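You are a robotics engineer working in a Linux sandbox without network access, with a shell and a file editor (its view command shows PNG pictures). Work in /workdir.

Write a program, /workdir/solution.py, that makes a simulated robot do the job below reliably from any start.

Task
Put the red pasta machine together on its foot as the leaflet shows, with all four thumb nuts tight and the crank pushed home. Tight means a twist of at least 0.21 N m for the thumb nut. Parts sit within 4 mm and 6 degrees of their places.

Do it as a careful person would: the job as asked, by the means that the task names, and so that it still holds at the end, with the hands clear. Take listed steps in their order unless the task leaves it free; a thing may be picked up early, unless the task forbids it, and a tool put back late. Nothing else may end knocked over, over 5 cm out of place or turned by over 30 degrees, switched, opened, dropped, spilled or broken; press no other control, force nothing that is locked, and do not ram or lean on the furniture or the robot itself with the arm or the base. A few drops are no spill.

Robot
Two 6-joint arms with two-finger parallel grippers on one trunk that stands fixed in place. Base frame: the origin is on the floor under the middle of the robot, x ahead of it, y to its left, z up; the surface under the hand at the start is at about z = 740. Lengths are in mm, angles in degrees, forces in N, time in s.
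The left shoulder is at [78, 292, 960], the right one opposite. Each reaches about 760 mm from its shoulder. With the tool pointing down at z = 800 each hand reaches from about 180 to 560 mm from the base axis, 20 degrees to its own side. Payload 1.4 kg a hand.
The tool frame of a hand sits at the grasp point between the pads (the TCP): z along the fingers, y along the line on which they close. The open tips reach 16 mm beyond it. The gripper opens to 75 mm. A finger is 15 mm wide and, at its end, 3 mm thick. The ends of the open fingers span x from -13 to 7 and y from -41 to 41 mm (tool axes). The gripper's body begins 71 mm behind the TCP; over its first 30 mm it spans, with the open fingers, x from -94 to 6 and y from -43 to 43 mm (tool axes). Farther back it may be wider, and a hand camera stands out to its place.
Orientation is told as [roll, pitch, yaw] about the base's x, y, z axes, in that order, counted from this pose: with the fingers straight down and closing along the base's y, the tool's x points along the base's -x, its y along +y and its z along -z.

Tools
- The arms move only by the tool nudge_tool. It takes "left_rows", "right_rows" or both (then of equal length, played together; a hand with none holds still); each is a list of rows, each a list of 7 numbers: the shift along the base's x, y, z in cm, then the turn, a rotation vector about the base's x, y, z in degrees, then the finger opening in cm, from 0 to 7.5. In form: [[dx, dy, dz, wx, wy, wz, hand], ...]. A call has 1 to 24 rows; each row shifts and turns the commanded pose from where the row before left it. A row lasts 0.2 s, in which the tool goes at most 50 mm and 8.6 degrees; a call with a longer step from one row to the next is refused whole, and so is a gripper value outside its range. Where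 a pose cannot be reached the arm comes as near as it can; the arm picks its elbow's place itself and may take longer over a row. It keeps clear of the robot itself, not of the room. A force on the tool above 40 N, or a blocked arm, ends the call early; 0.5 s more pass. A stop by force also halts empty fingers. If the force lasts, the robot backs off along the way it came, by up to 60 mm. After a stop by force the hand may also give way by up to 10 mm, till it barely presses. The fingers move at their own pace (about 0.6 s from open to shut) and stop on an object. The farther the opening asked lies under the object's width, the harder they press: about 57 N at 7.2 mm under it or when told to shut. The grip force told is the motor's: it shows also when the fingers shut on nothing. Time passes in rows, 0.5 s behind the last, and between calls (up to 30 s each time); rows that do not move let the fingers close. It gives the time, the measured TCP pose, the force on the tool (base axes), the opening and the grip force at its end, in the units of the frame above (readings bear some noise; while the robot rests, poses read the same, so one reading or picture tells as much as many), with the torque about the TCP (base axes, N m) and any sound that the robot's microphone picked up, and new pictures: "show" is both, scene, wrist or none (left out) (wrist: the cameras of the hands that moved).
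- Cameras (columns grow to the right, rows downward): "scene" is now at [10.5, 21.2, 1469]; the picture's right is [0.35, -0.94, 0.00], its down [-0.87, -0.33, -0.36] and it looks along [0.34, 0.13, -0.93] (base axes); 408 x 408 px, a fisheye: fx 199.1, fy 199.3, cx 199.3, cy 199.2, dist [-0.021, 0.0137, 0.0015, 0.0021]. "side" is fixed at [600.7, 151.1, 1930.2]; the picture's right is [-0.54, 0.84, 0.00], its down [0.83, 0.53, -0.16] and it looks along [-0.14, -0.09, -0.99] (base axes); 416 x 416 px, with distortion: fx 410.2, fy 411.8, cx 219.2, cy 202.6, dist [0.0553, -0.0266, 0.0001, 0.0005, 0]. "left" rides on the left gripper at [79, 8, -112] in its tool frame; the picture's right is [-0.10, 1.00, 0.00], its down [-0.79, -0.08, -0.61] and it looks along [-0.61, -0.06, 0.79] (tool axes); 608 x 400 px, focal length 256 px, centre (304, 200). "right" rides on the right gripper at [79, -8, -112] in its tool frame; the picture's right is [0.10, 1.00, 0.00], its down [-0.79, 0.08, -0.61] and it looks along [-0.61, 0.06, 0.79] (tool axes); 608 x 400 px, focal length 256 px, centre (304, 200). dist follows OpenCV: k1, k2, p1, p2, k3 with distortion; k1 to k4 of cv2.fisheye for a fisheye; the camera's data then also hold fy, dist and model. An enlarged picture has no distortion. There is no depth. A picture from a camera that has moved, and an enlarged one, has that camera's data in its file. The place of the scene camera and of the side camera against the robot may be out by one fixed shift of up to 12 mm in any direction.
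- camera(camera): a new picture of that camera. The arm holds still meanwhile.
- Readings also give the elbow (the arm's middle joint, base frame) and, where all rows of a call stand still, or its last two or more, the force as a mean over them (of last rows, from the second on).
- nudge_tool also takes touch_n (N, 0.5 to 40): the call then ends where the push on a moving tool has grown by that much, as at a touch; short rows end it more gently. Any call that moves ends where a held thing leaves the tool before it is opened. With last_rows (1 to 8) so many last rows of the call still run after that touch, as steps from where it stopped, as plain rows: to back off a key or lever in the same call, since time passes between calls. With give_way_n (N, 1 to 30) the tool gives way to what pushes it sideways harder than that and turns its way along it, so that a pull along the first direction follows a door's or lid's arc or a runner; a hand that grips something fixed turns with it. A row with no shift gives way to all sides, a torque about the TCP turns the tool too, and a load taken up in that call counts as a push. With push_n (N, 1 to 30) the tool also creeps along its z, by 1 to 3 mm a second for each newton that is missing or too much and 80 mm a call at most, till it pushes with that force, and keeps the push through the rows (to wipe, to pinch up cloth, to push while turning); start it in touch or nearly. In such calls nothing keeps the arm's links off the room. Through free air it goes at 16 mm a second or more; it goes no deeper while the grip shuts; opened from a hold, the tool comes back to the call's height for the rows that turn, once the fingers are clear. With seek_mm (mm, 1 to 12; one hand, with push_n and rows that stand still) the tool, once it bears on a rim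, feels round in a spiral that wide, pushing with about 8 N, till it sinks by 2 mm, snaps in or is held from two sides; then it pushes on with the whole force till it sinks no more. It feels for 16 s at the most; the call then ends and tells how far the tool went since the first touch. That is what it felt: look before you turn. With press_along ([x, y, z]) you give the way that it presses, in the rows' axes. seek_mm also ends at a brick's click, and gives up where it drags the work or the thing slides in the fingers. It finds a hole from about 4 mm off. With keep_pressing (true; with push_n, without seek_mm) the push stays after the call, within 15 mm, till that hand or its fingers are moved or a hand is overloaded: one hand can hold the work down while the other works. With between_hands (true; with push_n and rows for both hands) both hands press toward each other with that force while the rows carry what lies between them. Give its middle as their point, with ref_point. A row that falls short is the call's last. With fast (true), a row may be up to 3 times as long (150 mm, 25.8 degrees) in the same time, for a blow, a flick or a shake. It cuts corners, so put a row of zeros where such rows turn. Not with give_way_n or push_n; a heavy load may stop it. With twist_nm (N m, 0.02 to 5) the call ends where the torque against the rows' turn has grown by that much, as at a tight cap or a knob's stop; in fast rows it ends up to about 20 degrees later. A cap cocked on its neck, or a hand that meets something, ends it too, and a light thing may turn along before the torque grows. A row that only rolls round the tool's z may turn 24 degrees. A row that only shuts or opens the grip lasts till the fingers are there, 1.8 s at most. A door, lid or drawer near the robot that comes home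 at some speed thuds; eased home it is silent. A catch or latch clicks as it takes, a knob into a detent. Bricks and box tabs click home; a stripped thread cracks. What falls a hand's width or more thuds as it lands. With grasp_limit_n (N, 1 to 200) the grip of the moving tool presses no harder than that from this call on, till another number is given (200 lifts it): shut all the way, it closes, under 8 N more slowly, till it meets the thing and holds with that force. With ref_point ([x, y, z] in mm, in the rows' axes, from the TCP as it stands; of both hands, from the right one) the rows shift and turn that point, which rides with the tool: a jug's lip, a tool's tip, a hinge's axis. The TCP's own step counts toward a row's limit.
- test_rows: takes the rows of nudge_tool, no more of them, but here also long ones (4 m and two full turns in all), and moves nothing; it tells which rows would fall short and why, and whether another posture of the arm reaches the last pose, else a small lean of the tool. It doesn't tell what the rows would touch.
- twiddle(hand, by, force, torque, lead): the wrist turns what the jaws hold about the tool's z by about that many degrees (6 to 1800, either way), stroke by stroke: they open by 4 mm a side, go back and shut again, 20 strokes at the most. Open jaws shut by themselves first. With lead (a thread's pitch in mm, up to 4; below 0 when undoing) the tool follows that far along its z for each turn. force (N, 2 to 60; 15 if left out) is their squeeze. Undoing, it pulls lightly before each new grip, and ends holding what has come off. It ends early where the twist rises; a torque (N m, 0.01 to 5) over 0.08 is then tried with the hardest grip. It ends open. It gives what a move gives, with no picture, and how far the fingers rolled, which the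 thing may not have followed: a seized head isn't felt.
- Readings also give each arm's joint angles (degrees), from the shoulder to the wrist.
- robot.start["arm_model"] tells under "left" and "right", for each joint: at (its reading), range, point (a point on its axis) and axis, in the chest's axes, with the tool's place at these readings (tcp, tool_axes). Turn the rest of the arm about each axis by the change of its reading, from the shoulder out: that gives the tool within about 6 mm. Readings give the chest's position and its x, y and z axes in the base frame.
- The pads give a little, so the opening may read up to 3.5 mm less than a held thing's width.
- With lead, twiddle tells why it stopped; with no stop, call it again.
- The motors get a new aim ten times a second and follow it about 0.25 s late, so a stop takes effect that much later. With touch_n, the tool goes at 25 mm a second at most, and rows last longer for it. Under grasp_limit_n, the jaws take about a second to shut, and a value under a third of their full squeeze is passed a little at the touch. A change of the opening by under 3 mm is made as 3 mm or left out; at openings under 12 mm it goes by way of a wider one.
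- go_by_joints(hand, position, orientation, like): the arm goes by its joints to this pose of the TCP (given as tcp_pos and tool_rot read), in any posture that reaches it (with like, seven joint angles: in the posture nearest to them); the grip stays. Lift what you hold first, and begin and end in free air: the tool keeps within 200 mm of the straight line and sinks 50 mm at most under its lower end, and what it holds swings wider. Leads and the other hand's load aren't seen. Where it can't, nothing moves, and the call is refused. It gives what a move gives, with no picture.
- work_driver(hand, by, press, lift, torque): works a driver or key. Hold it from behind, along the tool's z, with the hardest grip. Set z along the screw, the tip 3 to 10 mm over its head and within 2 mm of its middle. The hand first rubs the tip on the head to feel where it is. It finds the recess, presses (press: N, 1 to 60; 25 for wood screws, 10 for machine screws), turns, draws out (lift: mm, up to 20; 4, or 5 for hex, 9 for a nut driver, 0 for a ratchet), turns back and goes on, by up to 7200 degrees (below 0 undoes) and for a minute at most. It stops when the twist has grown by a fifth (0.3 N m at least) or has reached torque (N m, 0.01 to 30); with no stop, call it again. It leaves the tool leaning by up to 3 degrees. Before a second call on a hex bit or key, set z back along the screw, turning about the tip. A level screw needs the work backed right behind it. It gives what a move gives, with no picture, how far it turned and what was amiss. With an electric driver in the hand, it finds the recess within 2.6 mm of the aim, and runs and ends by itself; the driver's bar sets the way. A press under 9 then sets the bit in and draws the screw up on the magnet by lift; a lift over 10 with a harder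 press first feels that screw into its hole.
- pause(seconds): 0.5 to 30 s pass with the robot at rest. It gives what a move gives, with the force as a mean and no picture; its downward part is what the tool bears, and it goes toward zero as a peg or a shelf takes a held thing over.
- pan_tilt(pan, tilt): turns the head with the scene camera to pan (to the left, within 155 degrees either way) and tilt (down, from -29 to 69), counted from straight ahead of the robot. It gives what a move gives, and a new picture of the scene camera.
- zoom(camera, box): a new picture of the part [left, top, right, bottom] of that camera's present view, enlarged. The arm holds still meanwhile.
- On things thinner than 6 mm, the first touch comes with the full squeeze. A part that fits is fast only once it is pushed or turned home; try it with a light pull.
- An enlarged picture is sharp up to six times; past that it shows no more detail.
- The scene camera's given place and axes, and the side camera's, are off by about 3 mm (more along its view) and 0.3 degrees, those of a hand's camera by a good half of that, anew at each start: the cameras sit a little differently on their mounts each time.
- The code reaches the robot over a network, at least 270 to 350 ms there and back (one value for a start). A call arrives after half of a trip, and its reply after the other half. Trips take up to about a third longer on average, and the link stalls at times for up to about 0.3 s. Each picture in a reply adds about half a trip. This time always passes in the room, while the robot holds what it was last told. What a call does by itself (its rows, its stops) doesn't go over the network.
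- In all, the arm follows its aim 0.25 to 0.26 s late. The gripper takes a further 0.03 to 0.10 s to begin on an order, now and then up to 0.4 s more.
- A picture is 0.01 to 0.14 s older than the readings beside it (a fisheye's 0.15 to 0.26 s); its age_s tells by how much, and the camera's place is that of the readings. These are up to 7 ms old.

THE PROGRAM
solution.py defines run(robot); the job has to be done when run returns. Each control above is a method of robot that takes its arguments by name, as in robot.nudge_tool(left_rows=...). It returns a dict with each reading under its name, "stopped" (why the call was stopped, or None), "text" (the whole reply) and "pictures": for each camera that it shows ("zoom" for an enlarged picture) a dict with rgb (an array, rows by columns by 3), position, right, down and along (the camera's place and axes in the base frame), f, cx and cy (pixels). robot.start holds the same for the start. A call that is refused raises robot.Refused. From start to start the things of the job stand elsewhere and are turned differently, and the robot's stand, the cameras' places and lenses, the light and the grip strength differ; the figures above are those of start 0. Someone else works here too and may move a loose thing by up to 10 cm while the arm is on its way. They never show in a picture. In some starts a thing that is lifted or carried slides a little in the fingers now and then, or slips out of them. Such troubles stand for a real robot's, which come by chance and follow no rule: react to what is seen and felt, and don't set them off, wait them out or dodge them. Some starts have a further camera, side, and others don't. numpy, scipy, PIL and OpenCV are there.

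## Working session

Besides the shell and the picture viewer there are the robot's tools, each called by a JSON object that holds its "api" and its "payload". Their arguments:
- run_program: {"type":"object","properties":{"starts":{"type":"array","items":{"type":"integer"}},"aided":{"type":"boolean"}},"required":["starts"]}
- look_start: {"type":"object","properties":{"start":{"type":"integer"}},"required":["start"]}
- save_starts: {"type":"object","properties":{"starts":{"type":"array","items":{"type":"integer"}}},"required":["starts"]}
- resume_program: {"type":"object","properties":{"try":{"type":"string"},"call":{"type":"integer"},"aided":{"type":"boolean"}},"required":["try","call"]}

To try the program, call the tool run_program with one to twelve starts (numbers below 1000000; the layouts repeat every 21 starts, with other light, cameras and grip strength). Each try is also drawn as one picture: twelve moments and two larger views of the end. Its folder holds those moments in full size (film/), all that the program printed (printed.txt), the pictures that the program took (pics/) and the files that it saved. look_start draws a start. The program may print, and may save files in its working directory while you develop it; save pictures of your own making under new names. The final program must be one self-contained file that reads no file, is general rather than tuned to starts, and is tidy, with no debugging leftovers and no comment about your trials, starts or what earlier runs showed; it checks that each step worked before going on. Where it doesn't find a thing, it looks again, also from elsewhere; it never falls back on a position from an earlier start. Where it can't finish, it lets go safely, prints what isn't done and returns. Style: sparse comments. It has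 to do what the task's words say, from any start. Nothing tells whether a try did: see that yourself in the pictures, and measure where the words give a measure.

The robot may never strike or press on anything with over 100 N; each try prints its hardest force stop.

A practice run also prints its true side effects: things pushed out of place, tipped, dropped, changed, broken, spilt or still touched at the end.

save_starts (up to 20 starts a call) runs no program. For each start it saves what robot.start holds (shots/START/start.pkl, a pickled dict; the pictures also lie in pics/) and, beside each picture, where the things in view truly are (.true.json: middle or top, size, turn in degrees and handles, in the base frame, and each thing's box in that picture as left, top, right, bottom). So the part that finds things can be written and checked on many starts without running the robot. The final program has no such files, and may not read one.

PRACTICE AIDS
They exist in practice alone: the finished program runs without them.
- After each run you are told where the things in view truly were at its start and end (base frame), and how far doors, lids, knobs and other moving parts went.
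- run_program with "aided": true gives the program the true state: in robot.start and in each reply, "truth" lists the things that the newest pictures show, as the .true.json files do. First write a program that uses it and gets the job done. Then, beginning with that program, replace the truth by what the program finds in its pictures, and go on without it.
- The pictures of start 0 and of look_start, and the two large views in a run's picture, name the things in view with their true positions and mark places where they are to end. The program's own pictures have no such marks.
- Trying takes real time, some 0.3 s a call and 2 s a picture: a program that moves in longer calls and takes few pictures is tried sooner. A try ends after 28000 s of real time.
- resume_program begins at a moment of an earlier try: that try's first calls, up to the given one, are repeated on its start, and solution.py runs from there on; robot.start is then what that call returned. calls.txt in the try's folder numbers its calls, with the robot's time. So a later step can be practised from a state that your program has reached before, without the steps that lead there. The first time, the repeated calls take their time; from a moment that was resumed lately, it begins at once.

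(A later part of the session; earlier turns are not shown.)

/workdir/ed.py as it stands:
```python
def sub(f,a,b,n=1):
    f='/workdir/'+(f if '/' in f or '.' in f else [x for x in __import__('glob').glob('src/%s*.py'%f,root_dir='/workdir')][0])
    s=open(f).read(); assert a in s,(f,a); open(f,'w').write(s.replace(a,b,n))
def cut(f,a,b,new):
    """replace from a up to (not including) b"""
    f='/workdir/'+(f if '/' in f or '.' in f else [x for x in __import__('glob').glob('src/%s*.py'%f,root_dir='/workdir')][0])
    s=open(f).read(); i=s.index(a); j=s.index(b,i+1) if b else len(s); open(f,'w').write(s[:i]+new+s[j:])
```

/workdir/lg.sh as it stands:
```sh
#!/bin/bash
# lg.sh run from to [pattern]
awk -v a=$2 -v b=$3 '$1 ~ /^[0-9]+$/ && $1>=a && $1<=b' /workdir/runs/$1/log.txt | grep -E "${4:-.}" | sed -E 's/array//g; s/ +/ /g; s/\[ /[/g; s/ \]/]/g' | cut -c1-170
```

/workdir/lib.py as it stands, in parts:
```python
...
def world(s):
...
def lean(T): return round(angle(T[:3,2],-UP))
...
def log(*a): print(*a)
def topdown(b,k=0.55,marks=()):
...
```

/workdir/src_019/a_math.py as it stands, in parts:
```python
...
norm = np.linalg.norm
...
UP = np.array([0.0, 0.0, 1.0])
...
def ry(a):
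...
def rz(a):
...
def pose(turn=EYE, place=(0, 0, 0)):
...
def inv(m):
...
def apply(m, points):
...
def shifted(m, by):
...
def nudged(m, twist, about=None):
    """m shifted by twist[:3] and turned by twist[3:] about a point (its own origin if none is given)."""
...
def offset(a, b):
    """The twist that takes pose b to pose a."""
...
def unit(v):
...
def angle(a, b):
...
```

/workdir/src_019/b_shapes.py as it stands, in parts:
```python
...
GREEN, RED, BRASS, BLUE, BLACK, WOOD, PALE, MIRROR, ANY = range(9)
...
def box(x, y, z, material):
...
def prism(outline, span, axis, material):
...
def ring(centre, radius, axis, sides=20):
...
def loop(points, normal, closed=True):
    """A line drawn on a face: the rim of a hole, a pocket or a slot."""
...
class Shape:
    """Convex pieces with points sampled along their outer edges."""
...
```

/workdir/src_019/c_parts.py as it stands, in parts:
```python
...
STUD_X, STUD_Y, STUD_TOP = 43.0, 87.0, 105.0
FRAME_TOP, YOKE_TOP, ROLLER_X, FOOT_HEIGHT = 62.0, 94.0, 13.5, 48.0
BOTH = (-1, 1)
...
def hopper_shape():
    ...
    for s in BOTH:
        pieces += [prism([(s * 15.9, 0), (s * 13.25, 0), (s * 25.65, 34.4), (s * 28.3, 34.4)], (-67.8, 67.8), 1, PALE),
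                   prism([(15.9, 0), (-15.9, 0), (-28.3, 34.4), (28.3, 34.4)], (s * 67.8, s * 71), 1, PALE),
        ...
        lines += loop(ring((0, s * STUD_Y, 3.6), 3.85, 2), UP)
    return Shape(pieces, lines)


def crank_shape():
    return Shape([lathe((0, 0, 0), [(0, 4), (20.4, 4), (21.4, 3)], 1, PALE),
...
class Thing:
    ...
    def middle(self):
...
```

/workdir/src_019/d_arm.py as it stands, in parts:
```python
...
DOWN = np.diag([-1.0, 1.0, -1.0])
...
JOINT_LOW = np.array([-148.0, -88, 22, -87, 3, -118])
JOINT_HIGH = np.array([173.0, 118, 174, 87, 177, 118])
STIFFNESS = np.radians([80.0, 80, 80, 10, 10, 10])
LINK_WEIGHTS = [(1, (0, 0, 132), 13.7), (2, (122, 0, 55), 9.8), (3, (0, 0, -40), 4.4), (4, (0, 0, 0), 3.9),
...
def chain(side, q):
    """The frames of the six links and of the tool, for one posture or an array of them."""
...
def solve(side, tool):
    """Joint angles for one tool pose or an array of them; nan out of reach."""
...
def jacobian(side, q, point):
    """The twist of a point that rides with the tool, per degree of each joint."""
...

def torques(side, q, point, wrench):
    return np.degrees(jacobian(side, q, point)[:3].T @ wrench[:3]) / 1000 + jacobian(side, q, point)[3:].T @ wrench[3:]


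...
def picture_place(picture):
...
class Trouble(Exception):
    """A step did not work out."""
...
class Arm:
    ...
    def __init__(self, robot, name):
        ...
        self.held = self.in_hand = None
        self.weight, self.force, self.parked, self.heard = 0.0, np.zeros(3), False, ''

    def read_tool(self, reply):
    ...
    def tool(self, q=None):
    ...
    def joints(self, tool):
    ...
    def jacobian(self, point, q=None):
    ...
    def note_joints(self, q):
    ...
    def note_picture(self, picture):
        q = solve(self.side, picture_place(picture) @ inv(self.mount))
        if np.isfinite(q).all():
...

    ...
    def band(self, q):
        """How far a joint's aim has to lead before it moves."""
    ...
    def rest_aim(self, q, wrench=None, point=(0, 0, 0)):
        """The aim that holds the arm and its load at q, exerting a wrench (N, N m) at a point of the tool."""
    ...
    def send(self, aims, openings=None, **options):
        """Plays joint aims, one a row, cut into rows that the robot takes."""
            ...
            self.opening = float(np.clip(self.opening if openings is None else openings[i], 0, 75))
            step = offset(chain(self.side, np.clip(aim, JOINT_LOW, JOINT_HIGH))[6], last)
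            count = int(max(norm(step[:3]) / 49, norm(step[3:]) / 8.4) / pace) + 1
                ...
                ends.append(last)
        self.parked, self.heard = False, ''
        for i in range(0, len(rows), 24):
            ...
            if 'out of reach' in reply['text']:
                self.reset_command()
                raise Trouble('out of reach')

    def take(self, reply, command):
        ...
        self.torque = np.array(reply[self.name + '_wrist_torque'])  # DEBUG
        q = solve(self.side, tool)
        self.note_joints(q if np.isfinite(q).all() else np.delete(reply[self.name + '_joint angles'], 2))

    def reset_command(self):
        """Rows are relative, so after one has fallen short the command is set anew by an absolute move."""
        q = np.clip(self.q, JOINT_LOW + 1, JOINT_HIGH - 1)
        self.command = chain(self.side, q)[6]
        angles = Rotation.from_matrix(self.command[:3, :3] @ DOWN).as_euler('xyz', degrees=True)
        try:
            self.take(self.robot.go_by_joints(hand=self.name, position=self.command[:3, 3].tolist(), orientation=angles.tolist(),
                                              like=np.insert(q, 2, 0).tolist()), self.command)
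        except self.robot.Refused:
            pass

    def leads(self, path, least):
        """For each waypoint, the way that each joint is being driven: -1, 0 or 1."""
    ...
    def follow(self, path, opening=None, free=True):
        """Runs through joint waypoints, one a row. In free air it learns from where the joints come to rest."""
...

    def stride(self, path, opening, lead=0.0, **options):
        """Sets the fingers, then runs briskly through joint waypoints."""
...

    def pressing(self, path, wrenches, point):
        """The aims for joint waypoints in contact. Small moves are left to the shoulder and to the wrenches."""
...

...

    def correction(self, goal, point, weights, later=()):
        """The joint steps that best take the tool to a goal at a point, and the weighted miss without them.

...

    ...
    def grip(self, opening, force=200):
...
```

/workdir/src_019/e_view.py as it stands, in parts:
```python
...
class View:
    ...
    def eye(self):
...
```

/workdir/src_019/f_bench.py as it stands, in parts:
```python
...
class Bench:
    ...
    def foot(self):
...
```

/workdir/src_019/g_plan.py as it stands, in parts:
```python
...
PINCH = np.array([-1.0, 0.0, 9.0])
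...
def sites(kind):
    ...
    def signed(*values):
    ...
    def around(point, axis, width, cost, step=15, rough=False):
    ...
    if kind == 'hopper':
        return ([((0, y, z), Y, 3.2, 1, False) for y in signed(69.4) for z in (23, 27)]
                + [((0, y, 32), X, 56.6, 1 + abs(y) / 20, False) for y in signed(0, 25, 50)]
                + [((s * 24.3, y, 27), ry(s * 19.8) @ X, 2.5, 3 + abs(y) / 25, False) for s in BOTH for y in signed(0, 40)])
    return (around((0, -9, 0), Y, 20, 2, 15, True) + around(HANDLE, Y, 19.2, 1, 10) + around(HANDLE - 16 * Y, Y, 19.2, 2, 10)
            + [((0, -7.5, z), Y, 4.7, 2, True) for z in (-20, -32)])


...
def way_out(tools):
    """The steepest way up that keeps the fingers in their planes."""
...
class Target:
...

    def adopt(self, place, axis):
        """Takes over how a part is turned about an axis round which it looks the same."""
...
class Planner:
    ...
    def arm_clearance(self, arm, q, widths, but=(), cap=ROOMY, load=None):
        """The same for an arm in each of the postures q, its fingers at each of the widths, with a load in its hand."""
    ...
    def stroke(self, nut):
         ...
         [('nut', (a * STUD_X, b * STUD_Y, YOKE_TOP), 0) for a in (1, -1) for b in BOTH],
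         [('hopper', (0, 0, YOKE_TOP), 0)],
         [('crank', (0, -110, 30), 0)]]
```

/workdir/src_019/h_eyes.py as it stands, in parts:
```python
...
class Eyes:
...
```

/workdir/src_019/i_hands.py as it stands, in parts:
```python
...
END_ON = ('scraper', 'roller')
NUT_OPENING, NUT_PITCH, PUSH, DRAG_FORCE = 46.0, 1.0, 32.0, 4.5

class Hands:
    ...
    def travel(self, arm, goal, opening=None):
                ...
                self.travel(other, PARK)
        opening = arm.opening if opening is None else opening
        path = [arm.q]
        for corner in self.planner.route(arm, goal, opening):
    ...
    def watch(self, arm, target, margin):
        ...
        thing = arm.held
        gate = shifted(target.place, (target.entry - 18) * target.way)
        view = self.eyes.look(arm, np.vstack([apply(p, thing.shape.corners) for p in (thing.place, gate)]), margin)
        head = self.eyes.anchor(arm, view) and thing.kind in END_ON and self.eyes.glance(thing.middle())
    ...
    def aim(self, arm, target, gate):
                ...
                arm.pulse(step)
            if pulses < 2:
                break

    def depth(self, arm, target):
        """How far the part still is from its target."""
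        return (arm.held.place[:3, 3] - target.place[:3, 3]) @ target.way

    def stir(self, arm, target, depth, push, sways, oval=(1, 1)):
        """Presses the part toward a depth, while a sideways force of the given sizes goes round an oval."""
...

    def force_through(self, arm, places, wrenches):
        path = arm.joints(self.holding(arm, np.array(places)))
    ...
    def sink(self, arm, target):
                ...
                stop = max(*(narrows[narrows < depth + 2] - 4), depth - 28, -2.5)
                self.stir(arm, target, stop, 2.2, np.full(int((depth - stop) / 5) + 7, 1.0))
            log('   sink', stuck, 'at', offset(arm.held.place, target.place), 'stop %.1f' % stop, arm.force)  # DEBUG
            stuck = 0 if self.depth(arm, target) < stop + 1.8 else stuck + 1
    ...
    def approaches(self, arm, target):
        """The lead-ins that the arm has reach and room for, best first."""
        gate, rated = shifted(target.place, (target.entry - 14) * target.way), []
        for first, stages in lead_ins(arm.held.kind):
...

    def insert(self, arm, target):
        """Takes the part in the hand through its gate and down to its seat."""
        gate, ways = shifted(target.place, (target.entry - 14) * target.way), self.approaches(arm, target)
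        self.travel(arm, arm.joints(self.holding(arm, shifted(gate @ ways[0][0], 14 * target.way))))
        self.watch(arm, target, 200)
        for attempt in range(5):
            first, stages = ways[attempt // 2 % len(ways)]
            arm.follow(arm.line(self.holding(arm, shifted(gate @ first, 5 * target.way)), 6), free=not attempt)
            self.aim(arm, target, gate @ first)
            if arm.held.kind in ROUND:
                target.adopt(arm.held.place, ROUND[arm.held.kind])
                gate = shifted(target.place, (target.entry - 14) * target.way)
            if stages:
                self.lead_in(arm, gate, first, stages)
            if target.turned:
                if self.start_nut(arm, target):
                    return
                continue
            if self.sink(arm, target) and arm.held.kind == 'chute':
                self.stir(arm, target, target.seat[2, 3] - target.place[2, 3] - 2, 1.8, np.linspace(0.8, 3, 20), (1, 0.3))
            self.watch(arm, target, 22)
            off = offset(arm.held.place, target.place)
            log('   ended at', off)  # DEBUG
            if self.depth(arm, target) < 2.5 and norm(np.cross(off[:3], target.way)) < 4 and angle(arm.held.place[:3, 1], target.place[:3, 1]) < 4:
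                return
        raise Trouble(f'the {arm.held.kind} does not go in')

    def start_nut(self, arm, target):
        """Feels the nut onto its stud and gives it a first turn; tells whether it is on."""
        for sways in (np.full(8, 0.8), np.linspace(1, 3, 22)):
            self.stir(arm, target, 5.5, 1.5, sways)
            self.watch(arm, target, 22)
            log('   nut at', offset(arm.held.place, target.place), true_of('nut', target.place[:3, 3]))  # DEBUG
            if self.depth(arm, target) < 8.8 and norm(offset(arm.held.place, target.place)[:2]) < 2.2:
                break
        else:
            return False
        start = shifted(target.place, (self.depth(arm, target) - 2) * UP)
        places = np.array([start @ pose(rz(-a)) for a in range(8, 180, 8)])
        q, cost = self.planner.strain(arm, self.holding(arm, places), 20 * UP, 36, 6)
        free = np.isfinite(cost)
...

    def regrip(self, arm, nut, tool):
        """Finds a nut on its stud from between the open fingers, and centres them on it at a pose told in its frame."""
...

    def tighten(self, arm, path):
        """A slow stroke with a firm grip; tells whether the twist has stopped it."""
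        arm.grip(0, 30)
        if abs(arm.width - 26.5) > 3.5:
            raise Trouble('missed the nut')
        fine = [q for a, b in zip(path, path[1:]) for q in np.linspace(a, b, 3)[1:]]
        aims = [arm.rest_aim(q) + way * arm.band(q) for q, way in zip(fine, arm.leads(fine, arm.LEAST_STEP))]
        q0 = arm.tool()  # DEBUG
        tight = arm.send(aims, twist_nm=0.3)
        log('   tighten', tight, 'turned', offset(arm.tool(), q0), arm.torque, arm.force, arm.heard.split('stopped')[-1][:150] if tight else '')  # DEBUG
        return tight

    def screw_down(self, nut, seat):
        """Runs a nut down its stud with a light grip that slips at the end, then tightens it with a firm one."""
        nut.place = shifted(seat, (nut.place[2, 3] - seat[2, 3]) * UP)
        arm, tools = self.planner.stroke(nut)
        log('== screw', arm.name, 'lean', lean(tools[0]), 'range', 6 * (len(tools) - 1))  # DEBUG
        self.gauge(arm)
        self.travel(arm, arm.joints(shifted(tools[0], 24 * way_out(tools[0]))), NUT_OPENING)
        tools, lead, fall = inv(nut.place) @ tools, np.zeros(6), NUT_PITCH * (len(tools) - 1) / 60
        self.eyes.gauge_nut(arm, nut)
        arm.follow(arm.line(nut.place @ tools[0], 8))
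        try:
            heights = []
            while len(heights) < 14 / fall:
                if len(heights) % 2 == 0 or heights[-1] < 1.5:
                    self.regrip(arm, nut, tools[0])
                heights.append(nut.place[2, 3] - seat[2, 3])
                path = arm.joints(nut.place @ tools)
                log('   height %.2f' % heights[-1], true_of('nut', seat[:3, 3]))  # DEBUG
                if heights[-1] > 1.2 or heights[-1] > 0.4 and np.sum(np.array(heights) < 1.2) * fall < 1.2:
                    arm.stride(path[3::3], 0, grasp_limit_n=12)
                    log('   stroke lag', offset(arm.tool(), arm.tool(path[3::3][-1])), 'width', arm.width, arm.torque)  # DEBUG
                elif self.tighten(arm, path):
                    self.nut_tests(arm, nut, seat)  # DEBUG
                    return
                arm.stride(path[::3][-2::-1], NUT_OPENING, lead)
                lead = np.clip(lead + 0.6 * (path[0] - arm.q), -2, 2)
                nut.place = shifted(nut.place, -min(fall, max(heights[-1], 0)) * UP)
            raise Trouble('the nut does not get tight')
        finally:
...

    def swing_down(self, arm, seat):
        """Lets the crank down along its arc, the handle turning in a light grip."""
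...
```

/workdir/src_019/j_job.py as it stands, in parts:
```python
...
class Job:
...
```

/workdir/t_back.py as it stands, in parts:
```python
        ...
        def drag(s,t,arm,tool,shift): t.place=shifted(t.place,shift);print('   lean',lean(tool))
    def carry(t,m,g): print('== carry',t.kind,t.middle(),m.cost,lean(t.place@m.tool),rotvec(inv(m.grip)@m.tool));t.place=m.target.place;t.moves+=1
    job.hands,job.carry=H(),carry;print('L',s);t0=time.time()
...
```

```bash
cd /workdir && grep -E "^ *[0-9]+ +[0-9]+ ==|CHECKPOINT|TROUBLE" runs/019_start20/log.txt | sed -E 's/array//g; s/ +/ /g' | cut -c1-130; ./lg.sh 019_start20 560 640 'height|tighten|stroke lag|pulse' | head -60
```

```text
 370 832 CHECKPOINT 10
 370 832 == roller right from [ 345.26 -200.04 760.42] to [537.69 50.06 856.1 ] cost 2.8 final 1 rough 0 gap 9 lean 18 30 slant [0
 432 958 CHECKPOINT 9
 432 958 == roller right from [ 397.72 -200.12 760.38] to [510.69 50.15 856.1 ] cost 5.7 final 1 rough 0 gap 9 lean 0 48 slant [0.
 460 1007 CHECKPOINT 8
 460 1007 == yoke left from [521.73 522.96 760.47] to [523.91 -36.89 850. ] cost 6.9 final 1 rough 0 gap 9 lean 36 36 slant [0. 0.
 463 1018 TROUBLE the yoke is gone
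 463 1018 CHECKPOINT 8
 474 1028 == yoke left from [469.28 534.06 760.43] to [523.91 -36.89 850. ] cost 6.8 final 1 rough 0 gap 9 lean 36 36 slant [0. 0.
 504 1091 CHECKPOINT 7
 504 1091 == yoke left from [333.23 242.2 760.49] to [524.46 137.11 850. ] cost 4.5 final 1 rough 0 gap 9 lean 18 18 slant [0. 0. 
 530 1141 CHECKPOINT 6
 530 1141 == nut right from [ 577.14 -195.65 748.5 ] to [566.91 -37.03 882. ] cost 9.3 final 1 rough 0 gap 9 lean 36 36 slant [0. 
 614 1293 CHECKPOINT 6
 614 1293 == screw right lean 54 range 126
 714 1559 CHECKPOINT 5
 714 1559 == nut right from [ 346.88 -336.66 748.49] to [305. 50. 740.] cost 8.5 final 0 rough 0 gap 9 lean 0 0 slant [0. 0. 0.] p
 728 1593 CHECKPOINT 5
 728 1593 == nut left from [301.9 49.59 748.5 ] to [567.46 136.97 882. ] cost 6.3 final 1 rough 0 gap 9 lean 27 27 slant [0. 0. 0.
 791 1714 TROUBLE the nut does not go in
 797 1730 CHECKPOINT 5
 797 1730 == nut left from [427.49 448.85 748.5 ] to [567.46 136.97 882. ] cost 6.3 final 1 rough 0 gap 9 lean 27 27 slant [0. 0. 
 860 1844 CHECKPOINT 5
 860 1844 == screw left lean 54 range 144
 935 2064 CHECKPOINT 4
 935 2064 == nut right from [ 541.09 -439.22 748.49] to [480.91 -36.76 882. ] cost 4.3 final 1 rough 0 gap 9 lean 27 27 slant [0. 
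 962 2121 CHECKPOINT 4
 962 2121 == screw right lean 27 range 150
1042 2341 CHECKPOINT 3
1042 2341 == nut right from [ 672.05 -267.67 748.5 ] to [305. 125. 740.] cost 6.8 final 0 rough 0 gap 9 lean 36 36 slant [0. 0. 0.
1057 2376 CHECKPOINT 3
1057 2376 == nut left from [305.91 128.85 748.5 ] to [481.46 137.24 882. ] cost 2.6 final 1 rough 0 gap 9 lean 18 18 slant [0. 0. 
1119 2487 CHECKPOINT 3
1119 2487 == screw left lean 9 range 192
1175 2655 CHECKPOINT 2
1175 2655 == hopper left from [533.68 310.14 757.4 ] to [524.19 50.11 882. ] cost 3.2 final 1 rough 0 gap 9 lean 18 18 slant [0. 0
1210 2726 TROUBLE the hopper does not sit right
1210 2726 CHECKPOINT 2
1210 2726 == hopper left from [522.21 51.57 895.56] to [524.19 50.11 882. ] cost 3.9 final 1 rough 0 gap 9 lean 25 27 slant [0. 0.
1214 2734 CHECKPOINT 2
 562 1201 pulse [0. -0.57 0. 0. -1.28 -3.26] got [-0.02 -0.12 0.46 0.01 -1.47 -3.07]
 563 1203 pulse [0. -0.65 0. -0.78 0.53 2.48] got [-0.01 -0.56 0.47 -0.61 0.61 2.42]
 564 1204 pulse [0. 0. 0. 0. -0.58 -3.16] got [0.01 -0.03 0.48 -0.04 -0.49 -3.]
 566 1207 pulse [0. -0.54 0. -0.69 0. 1.27] got [0.11 -0.76 0.3 -0.72 0.06 1.41]
 567 1208 pulse [0. 0. 0. 0. 0.16 -0.75] got [0.03 0.05 -0.13 0.08 0.16 -1.16]
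 569 1211 pulse [0. 0. 0. 0. -0.38 0.] got [0.12 -0.03 0.33 0. -0.47 0.08]
 570 1213 pulse [0. 0. 0. 0. 0.3 -1.22] got [-0. -0.01 0.4 0.06 0.34 -1.33]
 571 1214 pulse [0. 0. 0. -1.19 0.63 4.78] got [-0.02 0.04 -0.06 -0.82 0.57 4.38]
 579 1230 pulse [0. 0. 0. 0. -1.81 -5.52] got [0.04 0.04 0.33 0.09 -1.94 -5.23]
 580 1231 pulse [0. 0. 0. -0.94 0.79 3.65] got [-0. -0.04 0.43 -1.66 0.73 3.88]
 581 1233 pulse [0. -0.48 0. 0. 0.45 2.14] got [-0.02 -0.84 0.69 -0.07 0.33 2.16]
 583 1235 pulse [0. 0. 0. 0. -0.72 -3.42] got [0.12 -0.04 -0.09 -0.02 -0.71 -3.56]
 584 1237 pulse [0. 0. 0. 0. 0.43 0.92] got [0.02 0. 0. -0. 0.79 0.98]
 585 1239 pulse [0. 0. 0. 0. -0.34 -0.19] got [-0.02 -0.03 0.07 -0.08 -0.23 -0.16]
 587 1242 pulse [0. 0. 0. 0. -0.51 0.] got [0.12 -0.07 -0.02 -0.05 -0.5 0.12]
 588 1243 pulse [0. 0. 0. 0. 0.45 0.49] got [-0. -0.04 0.09 -0.04 0.23 0.71]
 596 1258 pulse [0. 0. 0. 0. -1.51 -2.09] got [-0.01 -0.09 1.25 -0.19 -1.41 -1.88]
 597 1260 pulse [0. 0. 0. -0.8 0. 0.46] got [-0.02 0.2 -0.3 0.12 -0.03 0.22]
 598 1262 pulse [0. 0. 0. 0. -0.63 -3.95] got [-0.01 -0.13 1.03 -0.15 -0.62 -4.06]
 600 1265 pulse [0. -0.76 0. -1.04 0.54 3.34] got [0.15 -1.01 0.68 -1.79 0.53 3.4]
 601 1267 pulse [0. 0. 0. 0. 0.71 1.71] got [-0.02 0.04 0.33 0.07 0.78 1.69]
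 602 1268 pulse [0. 0. 0. 0. -0.47 -2.04] got [-0.02 -0.06 0.12 -0.08 -0.3 -2.09]
 604 1271 pulse [0. 0. 0. 0. -0.72 -0.75] got [0.14 -0.01 0.19 0.04 -0.78 -1.01]
 605 1272 pulse [0. -0.41 0. 0. 0.41 -0.32] got [0.02 -0.51 0.68 -0.21 0.56 -0.11]
 606 1274 pulse [0. 0. 0. -0.88 0.39 3.18] got [0. 0. 0.22 -0.66 0.21 3.24]
 619 1303 height 6.36 {'centre': [531.0, -439.0, 748.0], 'yaw': -143.0, 'tilt': 0}
 620 1307 stroke lag [-6.72 1.75 -4.28 -2.2 2.21 2.36] width 26.9 [-0.16 0.21 0.11]
 621 1310 height 6.01 {'centre': [531.0, -439.0, 748.0], 'yaw': -143.0, 'tilt': 0}
 622 1314 stroke lag [-5.46 1.27 -5.06 -1.33 1.68 1.26] width 25.8 [0.03 -0.01 0.11]
 625 1320 pulse [-0.31 0. 0. 0. -1.89 2.88] got [-0.7 -0.1 -0.03 0.01 -2.01 2.95]
 626 1322 pulse [0.52 0. 0. 0. 0.61 -0.33] got [0.41 -0.34 0.64 -0.57 0.68 -0.29]
 626 1322 height 5.42 {'centre': [531.0, -439.0, 748.0], 'yaw': -143.0, 'tilt': 0}
 627 1325 stroke lag [-7.78 4.65 -4.41 -2.52 2.58 2.91] width 26.2 [-0.28 0.2 0.16]
 628 1328 height 5.07 {'centre': [531.0, -439.0, 748.0], 'yaw': -143.0, 'tilt': 0}
 629 1331 stroke lag [-4.42 0.59 -3.95 -1.54 1.6 1.6] width 25.8 [0.05 -0.01 0.02]
 632 1337 pulse [0.35 0. 0. 0.71 0.76 -1.11] got [0.22 -0.3 -0.59 0.99 0.72 -1.28]
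 633 1339 pulse [0.86 0. 0. 0.98 2.5 -2.29] got [0.94 0.11 -0.33 1.78 2.32 -2.45]
 633 1339 height 4.36 {'centre': [531.0, -439.0, 748.0], 'yaw': -143.0, 'tilt': 0}
 634 1342 stroke lag [-8.46 4.6 -3.31 -1.65 2.14 2.2] width 26.0 [-0.05 0.09 0.07]
 635 1345 height 4.01 {'centre': [531.0, -439.0, 748.0], 'yaw': -143.0, 'tilt': 0}
 636 1349 stroke lag [-2.66 -0.18 -1.93 -1.08 1.11 0.89] width 25.8 [0.01 0.06 0.05]
 639 1355 pulse [-0.15 0. 0. 0.77 -0.38 0.] got [-0.29 -0.27 0.27 0.1 -0.27 0.23]
 640 1356 pulse [0.29 0. 0. 0.71 0.39 -1.3] got [0.13 0.03 -0.18 1.24 0.36 -1.25]
 640 1356 height 3.41 {'centre': [531.0, -439.0, 748.0], 'yaw': -143.0, 'tilt': 0}
```

```bash
cd /workdir && ./lg.sh 019_start20 660 714 'height|tighten|stroke lag|over|TEXT' | sed -E "s/\{'centre.*//" | cut -c1-220; ./lg.sh 019_start20 1140 1175 'height|tighten|stroke lag|over|TEXT' | sed -E "s/\{'centre.*//"; ls runs/019_start20
```

```text
 660 1411 stroke lag [-6.49 4.44 -0.5 -1.16 1.31 1.38] width 26.2 [-0.04 0.01 0.06]
 661 1414 height 1.23 
 662 1418 stroke lag [0.75 -0.35 0.49 -0.71 0.47 0.62] width 25.8 [-0.03 0.01 0.06]
 664 1421 height 1.86 
 665 1426 stroke lag [-6.53 5.15 -0.25 -0.74 1.1 1.38] width 26.0 [0.01 0.04 0.03]
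 666 1429 height 1.51 
 667 1432 stroke lag [0.07 0.37 0.23 -0.5 0.69 0.83] width 25.8 [-0.01 0.06 0.07]
 671 1439 height 1.17 
 672 1442 stroke lag [-4.54 3.82 -1.24 -1.55 1.38 1.93] width 27.6 [-0.09 0.06 0.14]
 674 1446 height 0.89 
 675 1451 stroke lag [-8.17 6.49 0.52 -0.84 1.82 1.9] width 26.2 [-0.02 0. 0.05]
 677 1454 height 0.66 
 678 1459 stroke lag [0.75 2.35 0.74 -0.07 0.42 1.1] width 25.8 [0.01 0.07 0.11]
 682 1466 height 0.32 
 685 1478 tighten None turned [-7.77 14.53 -0.27 0.75 -1.45 -126.65] [0.01 0.21 0.06] [-4.3 -4. 1.4] 
 689 1486 height 0.13 
 692 1498 tighten None turned [-8.41 14.92 -0.78 3.39 -3.29 -126.65] [-0.04 0.17 0.06] [-5.3 -4.3 0.8] 
 694 1501 height -0.02 
 697 1514 tighten None turned [-7.5 14.56 0.35 -1.63 -1.5 -124.4] [-0.13 0.17 0.08] [-3.9 -4. 1.] 
 699 1517 height 0.04 
 702 1529 tighten None turned [-8.78 15.56 0.06 -1.58 -1.65 -124.76] [0.01 0.02 0.05] [-5.1 -5.2 0.] 
 704 1532 height -0.03 
 707 1546 TEXT stopped in row 13 (right hand): the torque grew by the amount asked; the commanded pose is now the measured one ['stopped in row 13 (right hand): the torqu
 707 1546 tighten True turned [-6.12 9.35 0.66 -1.74 -1.3 -105.06] [0.26 -0.13 0.13] [0.8 0.9 0.6] in row 13 (right hand): the torque grew by the amount asked; the comman
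 708 1548 over 0 moved [0.11 -0.2 0.4 -0.06 0.02 0.12] [0.24 -0.16 0.06] [-1.2 0.5 0.2]
 709 1550 over 1.5 moved [-0.09 0.6 0.1 0.06 -0.02 0.08] [0.2 -0.2 0.26] [-2. -3.2 -2.3]
 710 1552 over 3 moved [-0.6 1.23 0.27 0.22 0.66 -0.6] [0.01 -0.07 0.27] [-1.9 -4.7 -3.8]
 711 1554 over 4.5 moved [-0.71 1.45 0.45 0.39 1.13 -1.5] [-0.04 0.04 0.27] [-1.3 -4.4 -3.8]
1141 2550 height 2.88 
1142 2553 stroke lag [0.53 0.42 -1.16 -0.02 -1.19 1.29] width 26.5 [0.01 -0.01 0.04]
1143 2557 height 2.35 
1144 2561 stroke lag [0.54 0.59 -1.09 -0.14 -1.33 1.34] width 27.4 [0. 0.04 0.07]
1146 2564 height 2.08 
1147 2569 stroke lag [0.38 0.08 0.19 -0.11 -1.36 1.25] width 26.9 [-0.01 0.03 0.06]
1148 2573 height 1.54 
1149 2577 stroke lag [0.6 0.59 -1.06 0.01 -1.25 1.34] width 27.1 [0. -0.07 0.02]
1151 2580 height 1.29 
1152 2585 stroke lag [0.59 0.84 -1.39 -0.04 -1.09 1.5] width 27.1 [0. -0.09 0.07]
1154 2588 height 0.92 
1155 2594 stroke lag [0.81 -0.03 -0.32 -0.02 -1.2 1.3] width 26.9 [0.02 0.04 0.09]
1157 2597 height 0.66 
1158 2602 stroke lag [1.13 0.72 0.48 -0. -1.36 1.52] width 26.7 [0.07 -0.02 0.04]
1161 2608 height 0.41 
1165 2625 tighten None turned [2.12 7.11 0.6 -1.2 0.43 169.26] [-0.03 -0.03 0.07] [4.2 -0.8 -2.7] 
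1169 2633 height 0.05 
1173 2652 TEXT stopped in row 13 (left hand): the torque grew by the amount asked; the commanded pose is now the measured one ['stopped in row 13 (left hand): the torque 
1173 2652 tighten True turned [1.75 4.06 -0.07 1.54 0.46 -179.36] [0.14 0.19 -0.06] [-1. 0.2 -0.1] in row 13 (left hand): the torque grew by the amount asked; the command
calls.txt
ck_0370.pk
ck_0432.pk
ck_0460.pk
ck_0463.pk
ck_0504.pk
ck_0530.pk
ck_0614.pk
ck_0714.pk
ck_0728.pk
ck_0797.pk
ck_0860.pk
ck_0935.pk
ck_0962.pk
ck_1042.pk
ck_1057.pk
ck_1119.pk
ck_1175.pk
ck_1210.pk
ck_1214.pk
cks.txt
film
film.png
log.txt
moves.pk
n
pics
printed.txt
solution.py
truth.pk
```

```bash
cd /workdir && cat > e.py <<'EOF'
from ed import *
# hopper
cut('c',"        pieces += [prism([(s * 15.9, 0)","    return Shape(pieces, lines)\n\n\ndef crank_shape","""        pieces += [prism([(s * 16.4, 0), (s * 13.6, 0), (s * 26.6, 35.6), (s * 29.4, 35.6)], (-70.1, 70.1), 1, PALE),
                   prism([(16.4, 0), (-16.4, 0), (-29.4, 35.6), (29.4, 35.6)], (s * 70.1, s * 73.3), 1, PALE),
                   box((-11.1, 11.1), (s * 73.3, s * 97.4), (8.1, 11.3), PALE)]
        lines += loop(ring((0, s * STUD_Y, 11.3), 3.85, 2), UP)
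""")
cut('g',"        return ([((0, y, z), Y, 3.2, 1, False)","    return (around((0, -9, 0)","""        return ([((0, y, z), Y, 3.2, 1, False) for y in signed(71.7) for z in (24, 28)]
                + [((0, y, 33), X, 58.8, 1 + abs(y) / 20, False) for y in signed(0, 25, 50)]
                + [((s * 25.2, y, 28), ry(s * 20) @ X, 2.6, 3 + abs(y) / 25, False) for s in BOTH for y in signed(0, 40)])
""")
sub('g',"('hopper', (0, 0, YOKE_TOP), 0)","('hopper', (0, 0, YOKE_TOP - 8.2), 0)")
# arm
sub('d','''def torques(''','''def refined(side, q, sigma, tool):
    """Joint angles from a guess that is good to sigma, and a reading of the tool's pose."""
    scale = 1 / np.repeat((0.08, 0.04), 3)
    slope, miss = jacobian(side, q, tool[:3, 3]) * scale[:, None], offset(tool, chain(side, q)[6]) * scale
    return q + np.linalg.solve(slope.T @ slope + np.eye(6) / sigma ** 2, slope.T @ miss)


def torques(''')
cut('d',"        q = solve(self.side, picture_place(picture)","    def carry","""        self.note_joints(refined(self.side, self.q, 0.08, picture_place(picture) @ inv(self.mount)))

""")
cut('d',"        q = solve(self.side, tool)\n        self.note_joints","    def reset_command","""        self.note_joints(refined(self.side, np.delete(reply[self.name + '_joint angles'], 2), 0.04, tool))

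""")
cut('d',"            step = offset(chain(self.side, np.clip(aim","        self.parked, self.heard = False","""            goal = chain(self.side, np.clip(aim, JOINT_LOW, JOINT_HIGH))[6]
            step = offset(goal, last)
            for left in range(int(max(norm(step[:3]) / 49, norm(step[3:]) / 8.4) / pace) + 1, 0, -1):
                row = (offset(goal, last) / left / ROW_UNITS).round(2) * (i == 0 or np.any(aim != aims[i - 1]))
                last = nudged(last, row * ROW_UNITS)
                rows.append([*map(float, row), round(self.opening / 10, 2)])
                ends.append(last)
        self.calls += 1
""")
sub('d',"STIFFNESS =","ROW_UNITS = np.array([10.0, 10, 10, 1, 1, 1])\nSTIFFNESS =")
sub('d',"self.weight, self.force, self.parked, self.heard = 0.0, np.zeros(3), False, ''","self.weight, self.force, self.parked, self.heard, self.calls = 0.0, np.zeros(3), False, '', 0")
sub('d','''        """Rows are relative, so after one has fallen short the command is set anew by an absolute move."""
        q = np.clip(self.q, JOINT_LOW + 1, JOINT_HIGH - 1)
        self.command = chain(self.side, q)[6]
        angles = Rotation.from_matrix(self.command[:3, :3] @ DOWN).as_euler('xyz', degrees=True)
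        try:
            self.take(self.robot.go_by_joints(hand=self.name, position=self.command[:3, 3].tolist(), orientation=angles.tolist(),
                                              like=np.insert(q, 2, 0).tolist()), self.command)
        except self.robot.Refused:
            pass
''','''        """Rows are relative and their errors add up, so now and then the command is set anew by an absolute move."""
        q = np.clip(self.rest_aim(self.q), JOINT_LOW + 1, JOINT_HIGH - 1)
        tool, self.calls = chain(self.side, q)[6], 0
        angles = Rotation.from_matrix(tool[:3, :3] @ DOWN).as_euler('xyz', degrees=True)
        q0 = self.q  # DEBUG
        try:
            self.take(self.robot.go_by_joints(hand=self.name, position=tool[:3, 3].tolist(), orientation=angles.tolist(),
                                              like=np.insert(q, 2, 0).tolist()), tool)
            log('   reset moved', self.q - q0)  # DEBUG
        except self.robot.Refused:
            pass
''')
sub('d',"""                self.reset_command()
                raise Trouble('out of reach')""","""                self.command = self.read_tool(reply)
                self.reset_command()
                raise Trouble('out of reach')""")
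cut('d',"    def stride(","    def pressing",'''    def stride(self, legs, lead=0.0, **options):
        """Runs briskly through legs of joint waypoints, each of which begins by setting the fingers."""
        path, openings = [self.q], [self.opening]
        for waypoints, opening in legs:
            path += [path[-1], *waypoints, waypoints[-1]]
            openings += [opening] * (len(waypoints) + 2)
        aims = [self.rest_aim(q) + way * self.band(q) for q, way in zip(path, self.leads(path, self.LEAST_STEP))]
        aims = aims[:-2] + [aims[-1] + lead] * 2 + [self.rest_aim(path[-1])]
        return self.send(aims, openings + openings[-1:], fast=True, **options)

''')
sub('d',"    def correction(",'''    def dip(self, depth, point, push=0.0):
        """Lowers a point of the tool by the shoulder alone, the wrist braced with a push."""
        step = (np.arange(6) == 1) * -depth / self.jacobian(apply(self.tool(), point))[2, 1]
        braced = self.rest_aim(self.q + step, np.r_[-push * UP, 0, 0, 0], point)
        self.send([braced + np.sign(step) * self.band(self.q)] * 3 + [self.rest_aim(self.q + step)])

    def give(self, point):
        """The way along the table in which the wrist gives when a point is pressed down on something."""
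        slope = self.jacobian(point)[:3, 3:5]
        weakest = slope[:, np.argmax(np.abs(slope[2]) / self.band(self.q)[3:5])]
        return unit(weakest * np.sign(weakest[2]) * (1, 1, 0))

    def correction(''')
# hands
sub('i',"""        opening = arm.opening if opening is None else opening
        path = [arm.q]""","""        if arm.calls > 12 and not arm.held:
            arm.reset_command()
        opening = arm.opening if opening is None else opening
        path = [arm.q]""")
cut('i',"    def stir(","    def force_through",'''    def stir(self, arm, target, depth, push, sways, oval=(1, 1), plumb=False):
        """Presses the part toward a depth, while a sideways force of the given sizes goes round an oval."""
        now = self.depth(arm, target)
        line = shifted(arm.held.place, -now * target.way) if plumb else target.place
        places = [shifted(line, d * target.way) for d in np.linspace(now, depth, len(sways) + 1)[1:]]
        if sways[-1] > 1.5:
            places = places[-1:] * len(places)
        first = self.bench.foot.place[:3, 0]
        axes, phases = np.array([first, np.cross(target.way, first)]), np.arange(len(sways)) * np.pi / 4
        forces = np.c_[np.cos(phases), np.sin(phases)] * oval * np.c_[sways] @ axes - push * target.way
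        self.force_through(arm, places, np.c_[forces, 0 * forces])

''')
sub('i',"""                self.stir(arm, target, stop, 2.2, np.full(int((depth - stop) / 5) + 7, 1.0))
""","""                plumb = depth > narrows.max() and target.way[2] > 0.9
                self.stir(arm, target, stop, 2.2, np.full(int((depth - stop) / 5) + 7, 1 - 0.5 * plumb), plumb=plumb)
""")
cut('i',"    def insert(","    def regrip",'''    def insert(self, arm, target):
        """Takes the part in the hand through its gate and down to its seat."""
        kind, ways = arm.held.kind, self.approaches(arm, target)
        self.travel(arm, arm.joints(self.holding(arm, shifted(target.gate() @ ways[0][0], 14 * target.way))))
        self.watch(arm, target, 200)
        if kind == 'nut':
            return self.start_nut(arm, target)
        along, swing = target.place[:3, 1], arm.jacobian(target.place[:3, 3])[:3, 1]
        aside = np.clip(12 * (swing @ along) / swing[2], -2, 2) * (kind == 'roller')
        for attempt in range(5):
            first, stages = ways[attempt // 2 % len(ways)]
            arm.follow(arm.line(self.holding(arm, shifted(target.gate() @ first, 5 * target.way + aside * along)), 6), free=not attempt)
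            self.aim(arm, target, shifted(target.gate() @ first, aside * along))
            if stages:
                self.lead_in(arm, target.gate(), first, stages)
            if self.sink(arm, target) and kind == 'chute':
                self.stir(arm, target, target.seat[2, 3] - target.place[2, 3] - 2, 1.8, np.linspace(0.8, 3, 20), (1, 0.3))
            self.watch(arm, target, 22)
            off = offset(arm.held.place, target.place)[:3]
            log('   ended at', offset(arm.held.place, target.place), 'aside', aside)  # DEBUG
            if self.depth(arm, target) < 2.5 and norm(np.cross(off, target.way)) < 4 and angle(arm.held.place[:3, 1], along) < 4:
                return
            aside = np.clip(aside - 0.6 * off @ along, -3, 3) * (kind in END_ON)
        raise Trouble(f'the {kind} does not go in')

    def peck(self, arm, target):
        """Lowers the nut onto its stud; tells whether the tip has entered."""
        for _ in range(3):
            depth = self.depth(arm, target)
            if depth < 7.5:
                break
            arm.dip(depth - 4.5 if _ == 0 else 3 + _, arm.in_hand[:3, 3], 0.6)
            log('   dipped to', offset(arm.held.place, target.place), arm.force)  # DEBUG
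            if depth - self.depth(arm, target) < 1 and _:
                break
        self.watch(arm, target, 22)
        log('   nut at', offset(arm.held.place, target.place))  # DEBUG
        return self.depth(arm, target) < 8.6 and norm(offset(arm.held.place, target.place)[:2]) < 2.2

    def start_nut(self, arm, target):
        """Sets the nut on its stud and gives it a first turn.

        It is aimed a little short, so that it slides over the tip as the wrist gives."""
        give = arm.give(target.gate()[:3, 3])
        arm.follow(arm.line(self.holding(arm, shifted(target.gate(), 5 * UP)), 6))
        for short, across in ((1.0, 0), (0.2, 0), (1.8, 0), (1, 1.2), (1, -1.2), (0, 0), (2.2, 1), (2.2, -1), (-0.8, 0)):
            self.aim(arm, target, shifted(target.gate(), across * np.cross(UP, give) - short * give))
            if self.peck(arm, target):
                break
            for _ in range(3):
                if self.depth(arm, target) < 13.5:
                    arm.dip(self.depth(arm, target) - 15.5 - _, arm.in_hand[:3, 3])
        else:
            raise Trouble('the nut does not go on')
        start = shifted(target.place, (self.depth(arm, target) - 2) * UP)
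        places = np.array([start @ pose(rz(-a)) for a in range(8, 180, 8)])
        q, cost = self.planner.strain(arm, self.holding(arm, places), 20 * UP, 36, 6)
        free = np.isfinite(cost)
        free[free] = self.planner.arm_clearance(arm, q[free], [arm.width + 14], [arm.held], 6) > -1
        count = int(np.cumprod(free).sum())
        log('   first stroke', count * 8)  # DEBUG
        if count:
            self.force_through(arm, places[:count], [np.r_[-1.8 * UP, 0, 0, 0]] * count)

''')
sub('i',"""            if pulses < 2:
                break
""","""            if pulses < 2:
                break
        if arm.held.kind in ROUND:
            target.adopt(arm.held.place, ROUND[arm.held.kind])
""")
sub('i',"        gate, rated = shifted(target.place, (target.entry - 14) * target.way), []","        gate, rated = target.gate(), []")
sub('i',"""        gate = shifted(target.place, (target.entry - 18) * target.way)
""","""        gate = shifted(target.gate(), -4 * target.way)
""")
sub('g',"    def adopt(",'''    def gate(self):
        return shifted(self.place, (self.entry - 14) * self.way)

    def adopt(''')
cut('i',"    def tighten(","    def swing_down",'''    def tighten(self, arm, path):
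        """A slow stroke with a firm grip; tells after how many degrees the twist has stopped it."""
        arm.grip(0, 30)
        if abs(arm.width - 26.5) > 3.5:
            raise Trouble('missed the nut')
        fine, start = [q for a, b in zip(path, path[1:]) for q in np.linspace(a, b, 3)[1:]], arm.tool()
        aims = [arm.rest_aim(q) + way * arm.band(q) for q, way in zip(fine, arm.leads(fine, arm.LEAST_STEP))]
        stopped = arm.send(aims + aims[-1:], twist_nm=TWIST)
        log('   tighten', stopped, 'turned', offset(arm.tool(), start), arm.torque, arm.force)  # DEBUG
        return norm(offset(arm.tool(), start)[3:]) if stopped else np.inf

    def screw_down(self, nut, seat):
        """Runs a nut down its stud with a light grip that slips at the end, then tightens it with a firm one."""
        nut.place = shifted(seat, (nut.place[2, 3] - seat[2, 3]) * UP)
        arm, tools = self.planner.stroke(nut)
        log('== screw', arm.name, 'lean', lean(tools[0]), 'range', 6 * (len(tools) - 1))  # DEBUG
        self.gauge(arm)
        self.travel(arm, arm.joints(shifted(tools[0], 24 * way_out(tools[0]))), NUT_OPENING)
        tools, lead, turns = inv(nut.place) @ tools, np.zeros(6), (len(tools) - 1) / 60
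        every, spare, stops = 3 + (len(tools) > 28), 2.6, 0
        self.eyes.gauge_nut(arm, nut)
        arm.follow(arm.line(nut.place @ tools[0], 8))
        try:
            for count in range(int(16 / turns)):
                if count % 3 == 0 or spare < 0:
                    self.regrip(arm, nut, tools[0])
                height, path = nut.place[2, 3] - seat[2, 3], arm.joints(nut.place @ tools)
                log('   height %.2f spare %.1f' % (height, spare))  # DEBUG
                legs, stopped = [(path[::-every][-2::-1], 0)], False
                if spare < 0:
                    turned = self.tighten(arm, path)
                    stopped, stops, legs = turned < np.inf, stops + (turned < 25), []
                    if height < 2 and (turned < 12 or stops > 1):
                        return
                elif height < 1:
                    stopped, legs = arm.stride(legs, grasp_limit_n=12, twist_nm=0.15), []
                    log('   light', stopped, arm.width, arm.torque, offset(arm.tool(), nut.place @ tools[0])[5])  # DEBUG
                    spare = -1 if stopped else spare - turns
                last = np.argmin(norm(path - arm.q, axis=1)) if stopped else len(path) - 1
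                arm.stride(legs + [(path[:max(last, 1):every][::-1], NUT_OPENING)], lead, grasp_limit_n=12)
                lead = np.clip(lead + 0.6 * (path[0] - arm.q), -2, 2)
                nut.place = shifted(nut.place, -min(NUT_PITCH * turns, max(height, 0)) * UP)
            raise Trouble('the nut does not get tight')
        finally:
            self.let_go(arm, NUT_OPENING, 30)

''')
sub('i',"NUT_OPENING, NUT_PITCH, PUSH, DRAG_FORCE = 46.0, 1.0, 32.0, 4.5","NUT_OPENING, NUT_PITCH, TWIST, PUSH, DRAG_FORCE = 46.0, 1.0, 0.3, 32.0, 4.5")
EOF
python e.py && cat > x1.py <<'EOF'
def crank_tests(self, arm, crank, seat):
    self.eyes.gauge_crank(arm, crank, seat); t0 = arm.tool(); q = arm.q
    arm.send([arm.rest_aim(q, np.r_[-3 * seat[:3, 1], 0, 0, 0], PINCH)] * 6); log('   pull', offset(arm.tool(), t0), arm.force)
    self.eyes.gauge_crank(arm, crank, seat)
    arm.send([arm.rest_aim(q, np.r_[4 * seat[:3, 1], 0, 0, 0], PINCH)] * 6 + [arm.rest_aim(q)] * 2)
Hands.crank_tests = crank_tests
EOF
export OMP_NUM_THREADS=1 OPENBLAS_NUM_THREADS=1; timeout 550 python t_back.py 0 8 12 3 7 16 2>&1 | cut -c1-150
```

```text
L 0
== drag nut left [637.63  73.   748.5 ] [ 0. 30.  0.] cost 60.3
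   lean 38
== drag nut left [637.63 103.   748.5 ] [ 0. 30.  0.] cost 60.4
   lean 25
== drag nut left [637.63 133.   748.5 ] [ -0. -30.   0.] cost 60.2
   lean 25
  4s
L 8
  5s
L 12
== drag nut right [714.59  18.08 748.5 ] [-11.48  27.72   0.  ] cost 69.9
   lean 63
== drag nut left [703.11  45.8  748.5 ] [-30.   0.   0.] cost 65.3
   lean 42
== drag nut left [673.11  45.8  748.5 ] [-27.72 -11.48   0.  ] cost 62.6
   lean 42
  5s
L 3
== carry nut [646.26 -54.38 748.5 ] 17.680886082853487 45 [0. 0. 0.]
  1s
L 7
== carry scraper [ 648.99 -122.56  747.49] 16.252556500374858 27 [0. 0. 0.]
== drag nut right [671.09 -42.24 748.5 ] [-34.44 -83.15   0.  ] cost 9.0
   lean 54
== drag nut right [747.23 -37.27 748.5 ] [-35.36 -35.36   0.  ] cost 70.0
   lean 59
== drag nut right [711.87 -72.63 748.5 ] [-19.13 -46.19   0.  ] cost 9.7
   lean 57
  4s
L 16
== drag nut right [619.4  -41.61 748.5 ] [ -0. -50.   0.] cost 12.4
   lean 46
  1s
```

```bash
cd /workdir && cat > e.py <<'EOF'
from ed import *
cut('i',"        for _ in range(3):\n            depth = self.depth(arm, target)\n            if depth < 7.5:","        self.watch(arm, target, 22)\n        log('   nut at'","""        goal, touches = 4.5, 0
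        while touches < 2 and goal > -12 and self.depth(arm, target) > 8:
            arm.dip(self.depth(arm, target) - goal, arm.in_hand[:3, 3], 0.6)
            log('   dipped to', offset(arm.held.place, target.place), arm.force)  # DEBUG
            touching = self.depth(arm, target) < 11
            goal, touches = goal - (2.5 if touching else 5), touches + touching
""")
sub('i',"""            for _ in range(3):
                if self.depth(arm, target) < 13.5:
                    arm.dip(self.depth(arm, target) - 15.5 - _, arm.in_hand[:3, 3])
""","""            for height in (15, 18, 22):
                if self.depth(arm, target) < 13:
                    arm.dip(self.depth(arm, target) - height, arm.in_hand[:3, 3])
""")
cut('d',"        braced = self.rest_aim(self.q + step, np.r_","    def give(","""        braced = self.rest_aim(self.q + step, np.r_[-push * UP, 0, 0, 0], point)
        lead = np.sign(step) * self.band(self.q) + (step != 0) * self.pulse_leads[1 if step[1] > 0 else -1]
        self.send([braced + lead] * 3 + [self.rest_aim(self.q + step)])

""")
EOF
python e.py; cat > t.py <<'EOF'
from lib import *
ims=[]
for s in (0,8,12,7):
    b,P=world(s);ims.append(topdown(b,0.8,[t.middle() for t in b.things if t.kind=='nut'])[:400,200:840])
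cv2.imwrite('v/a.png',np.vstack([np.hstack(ims[:2]),np.hstack(ims[2:])]))
EOF
python t.py
```

```text
(no output)
```

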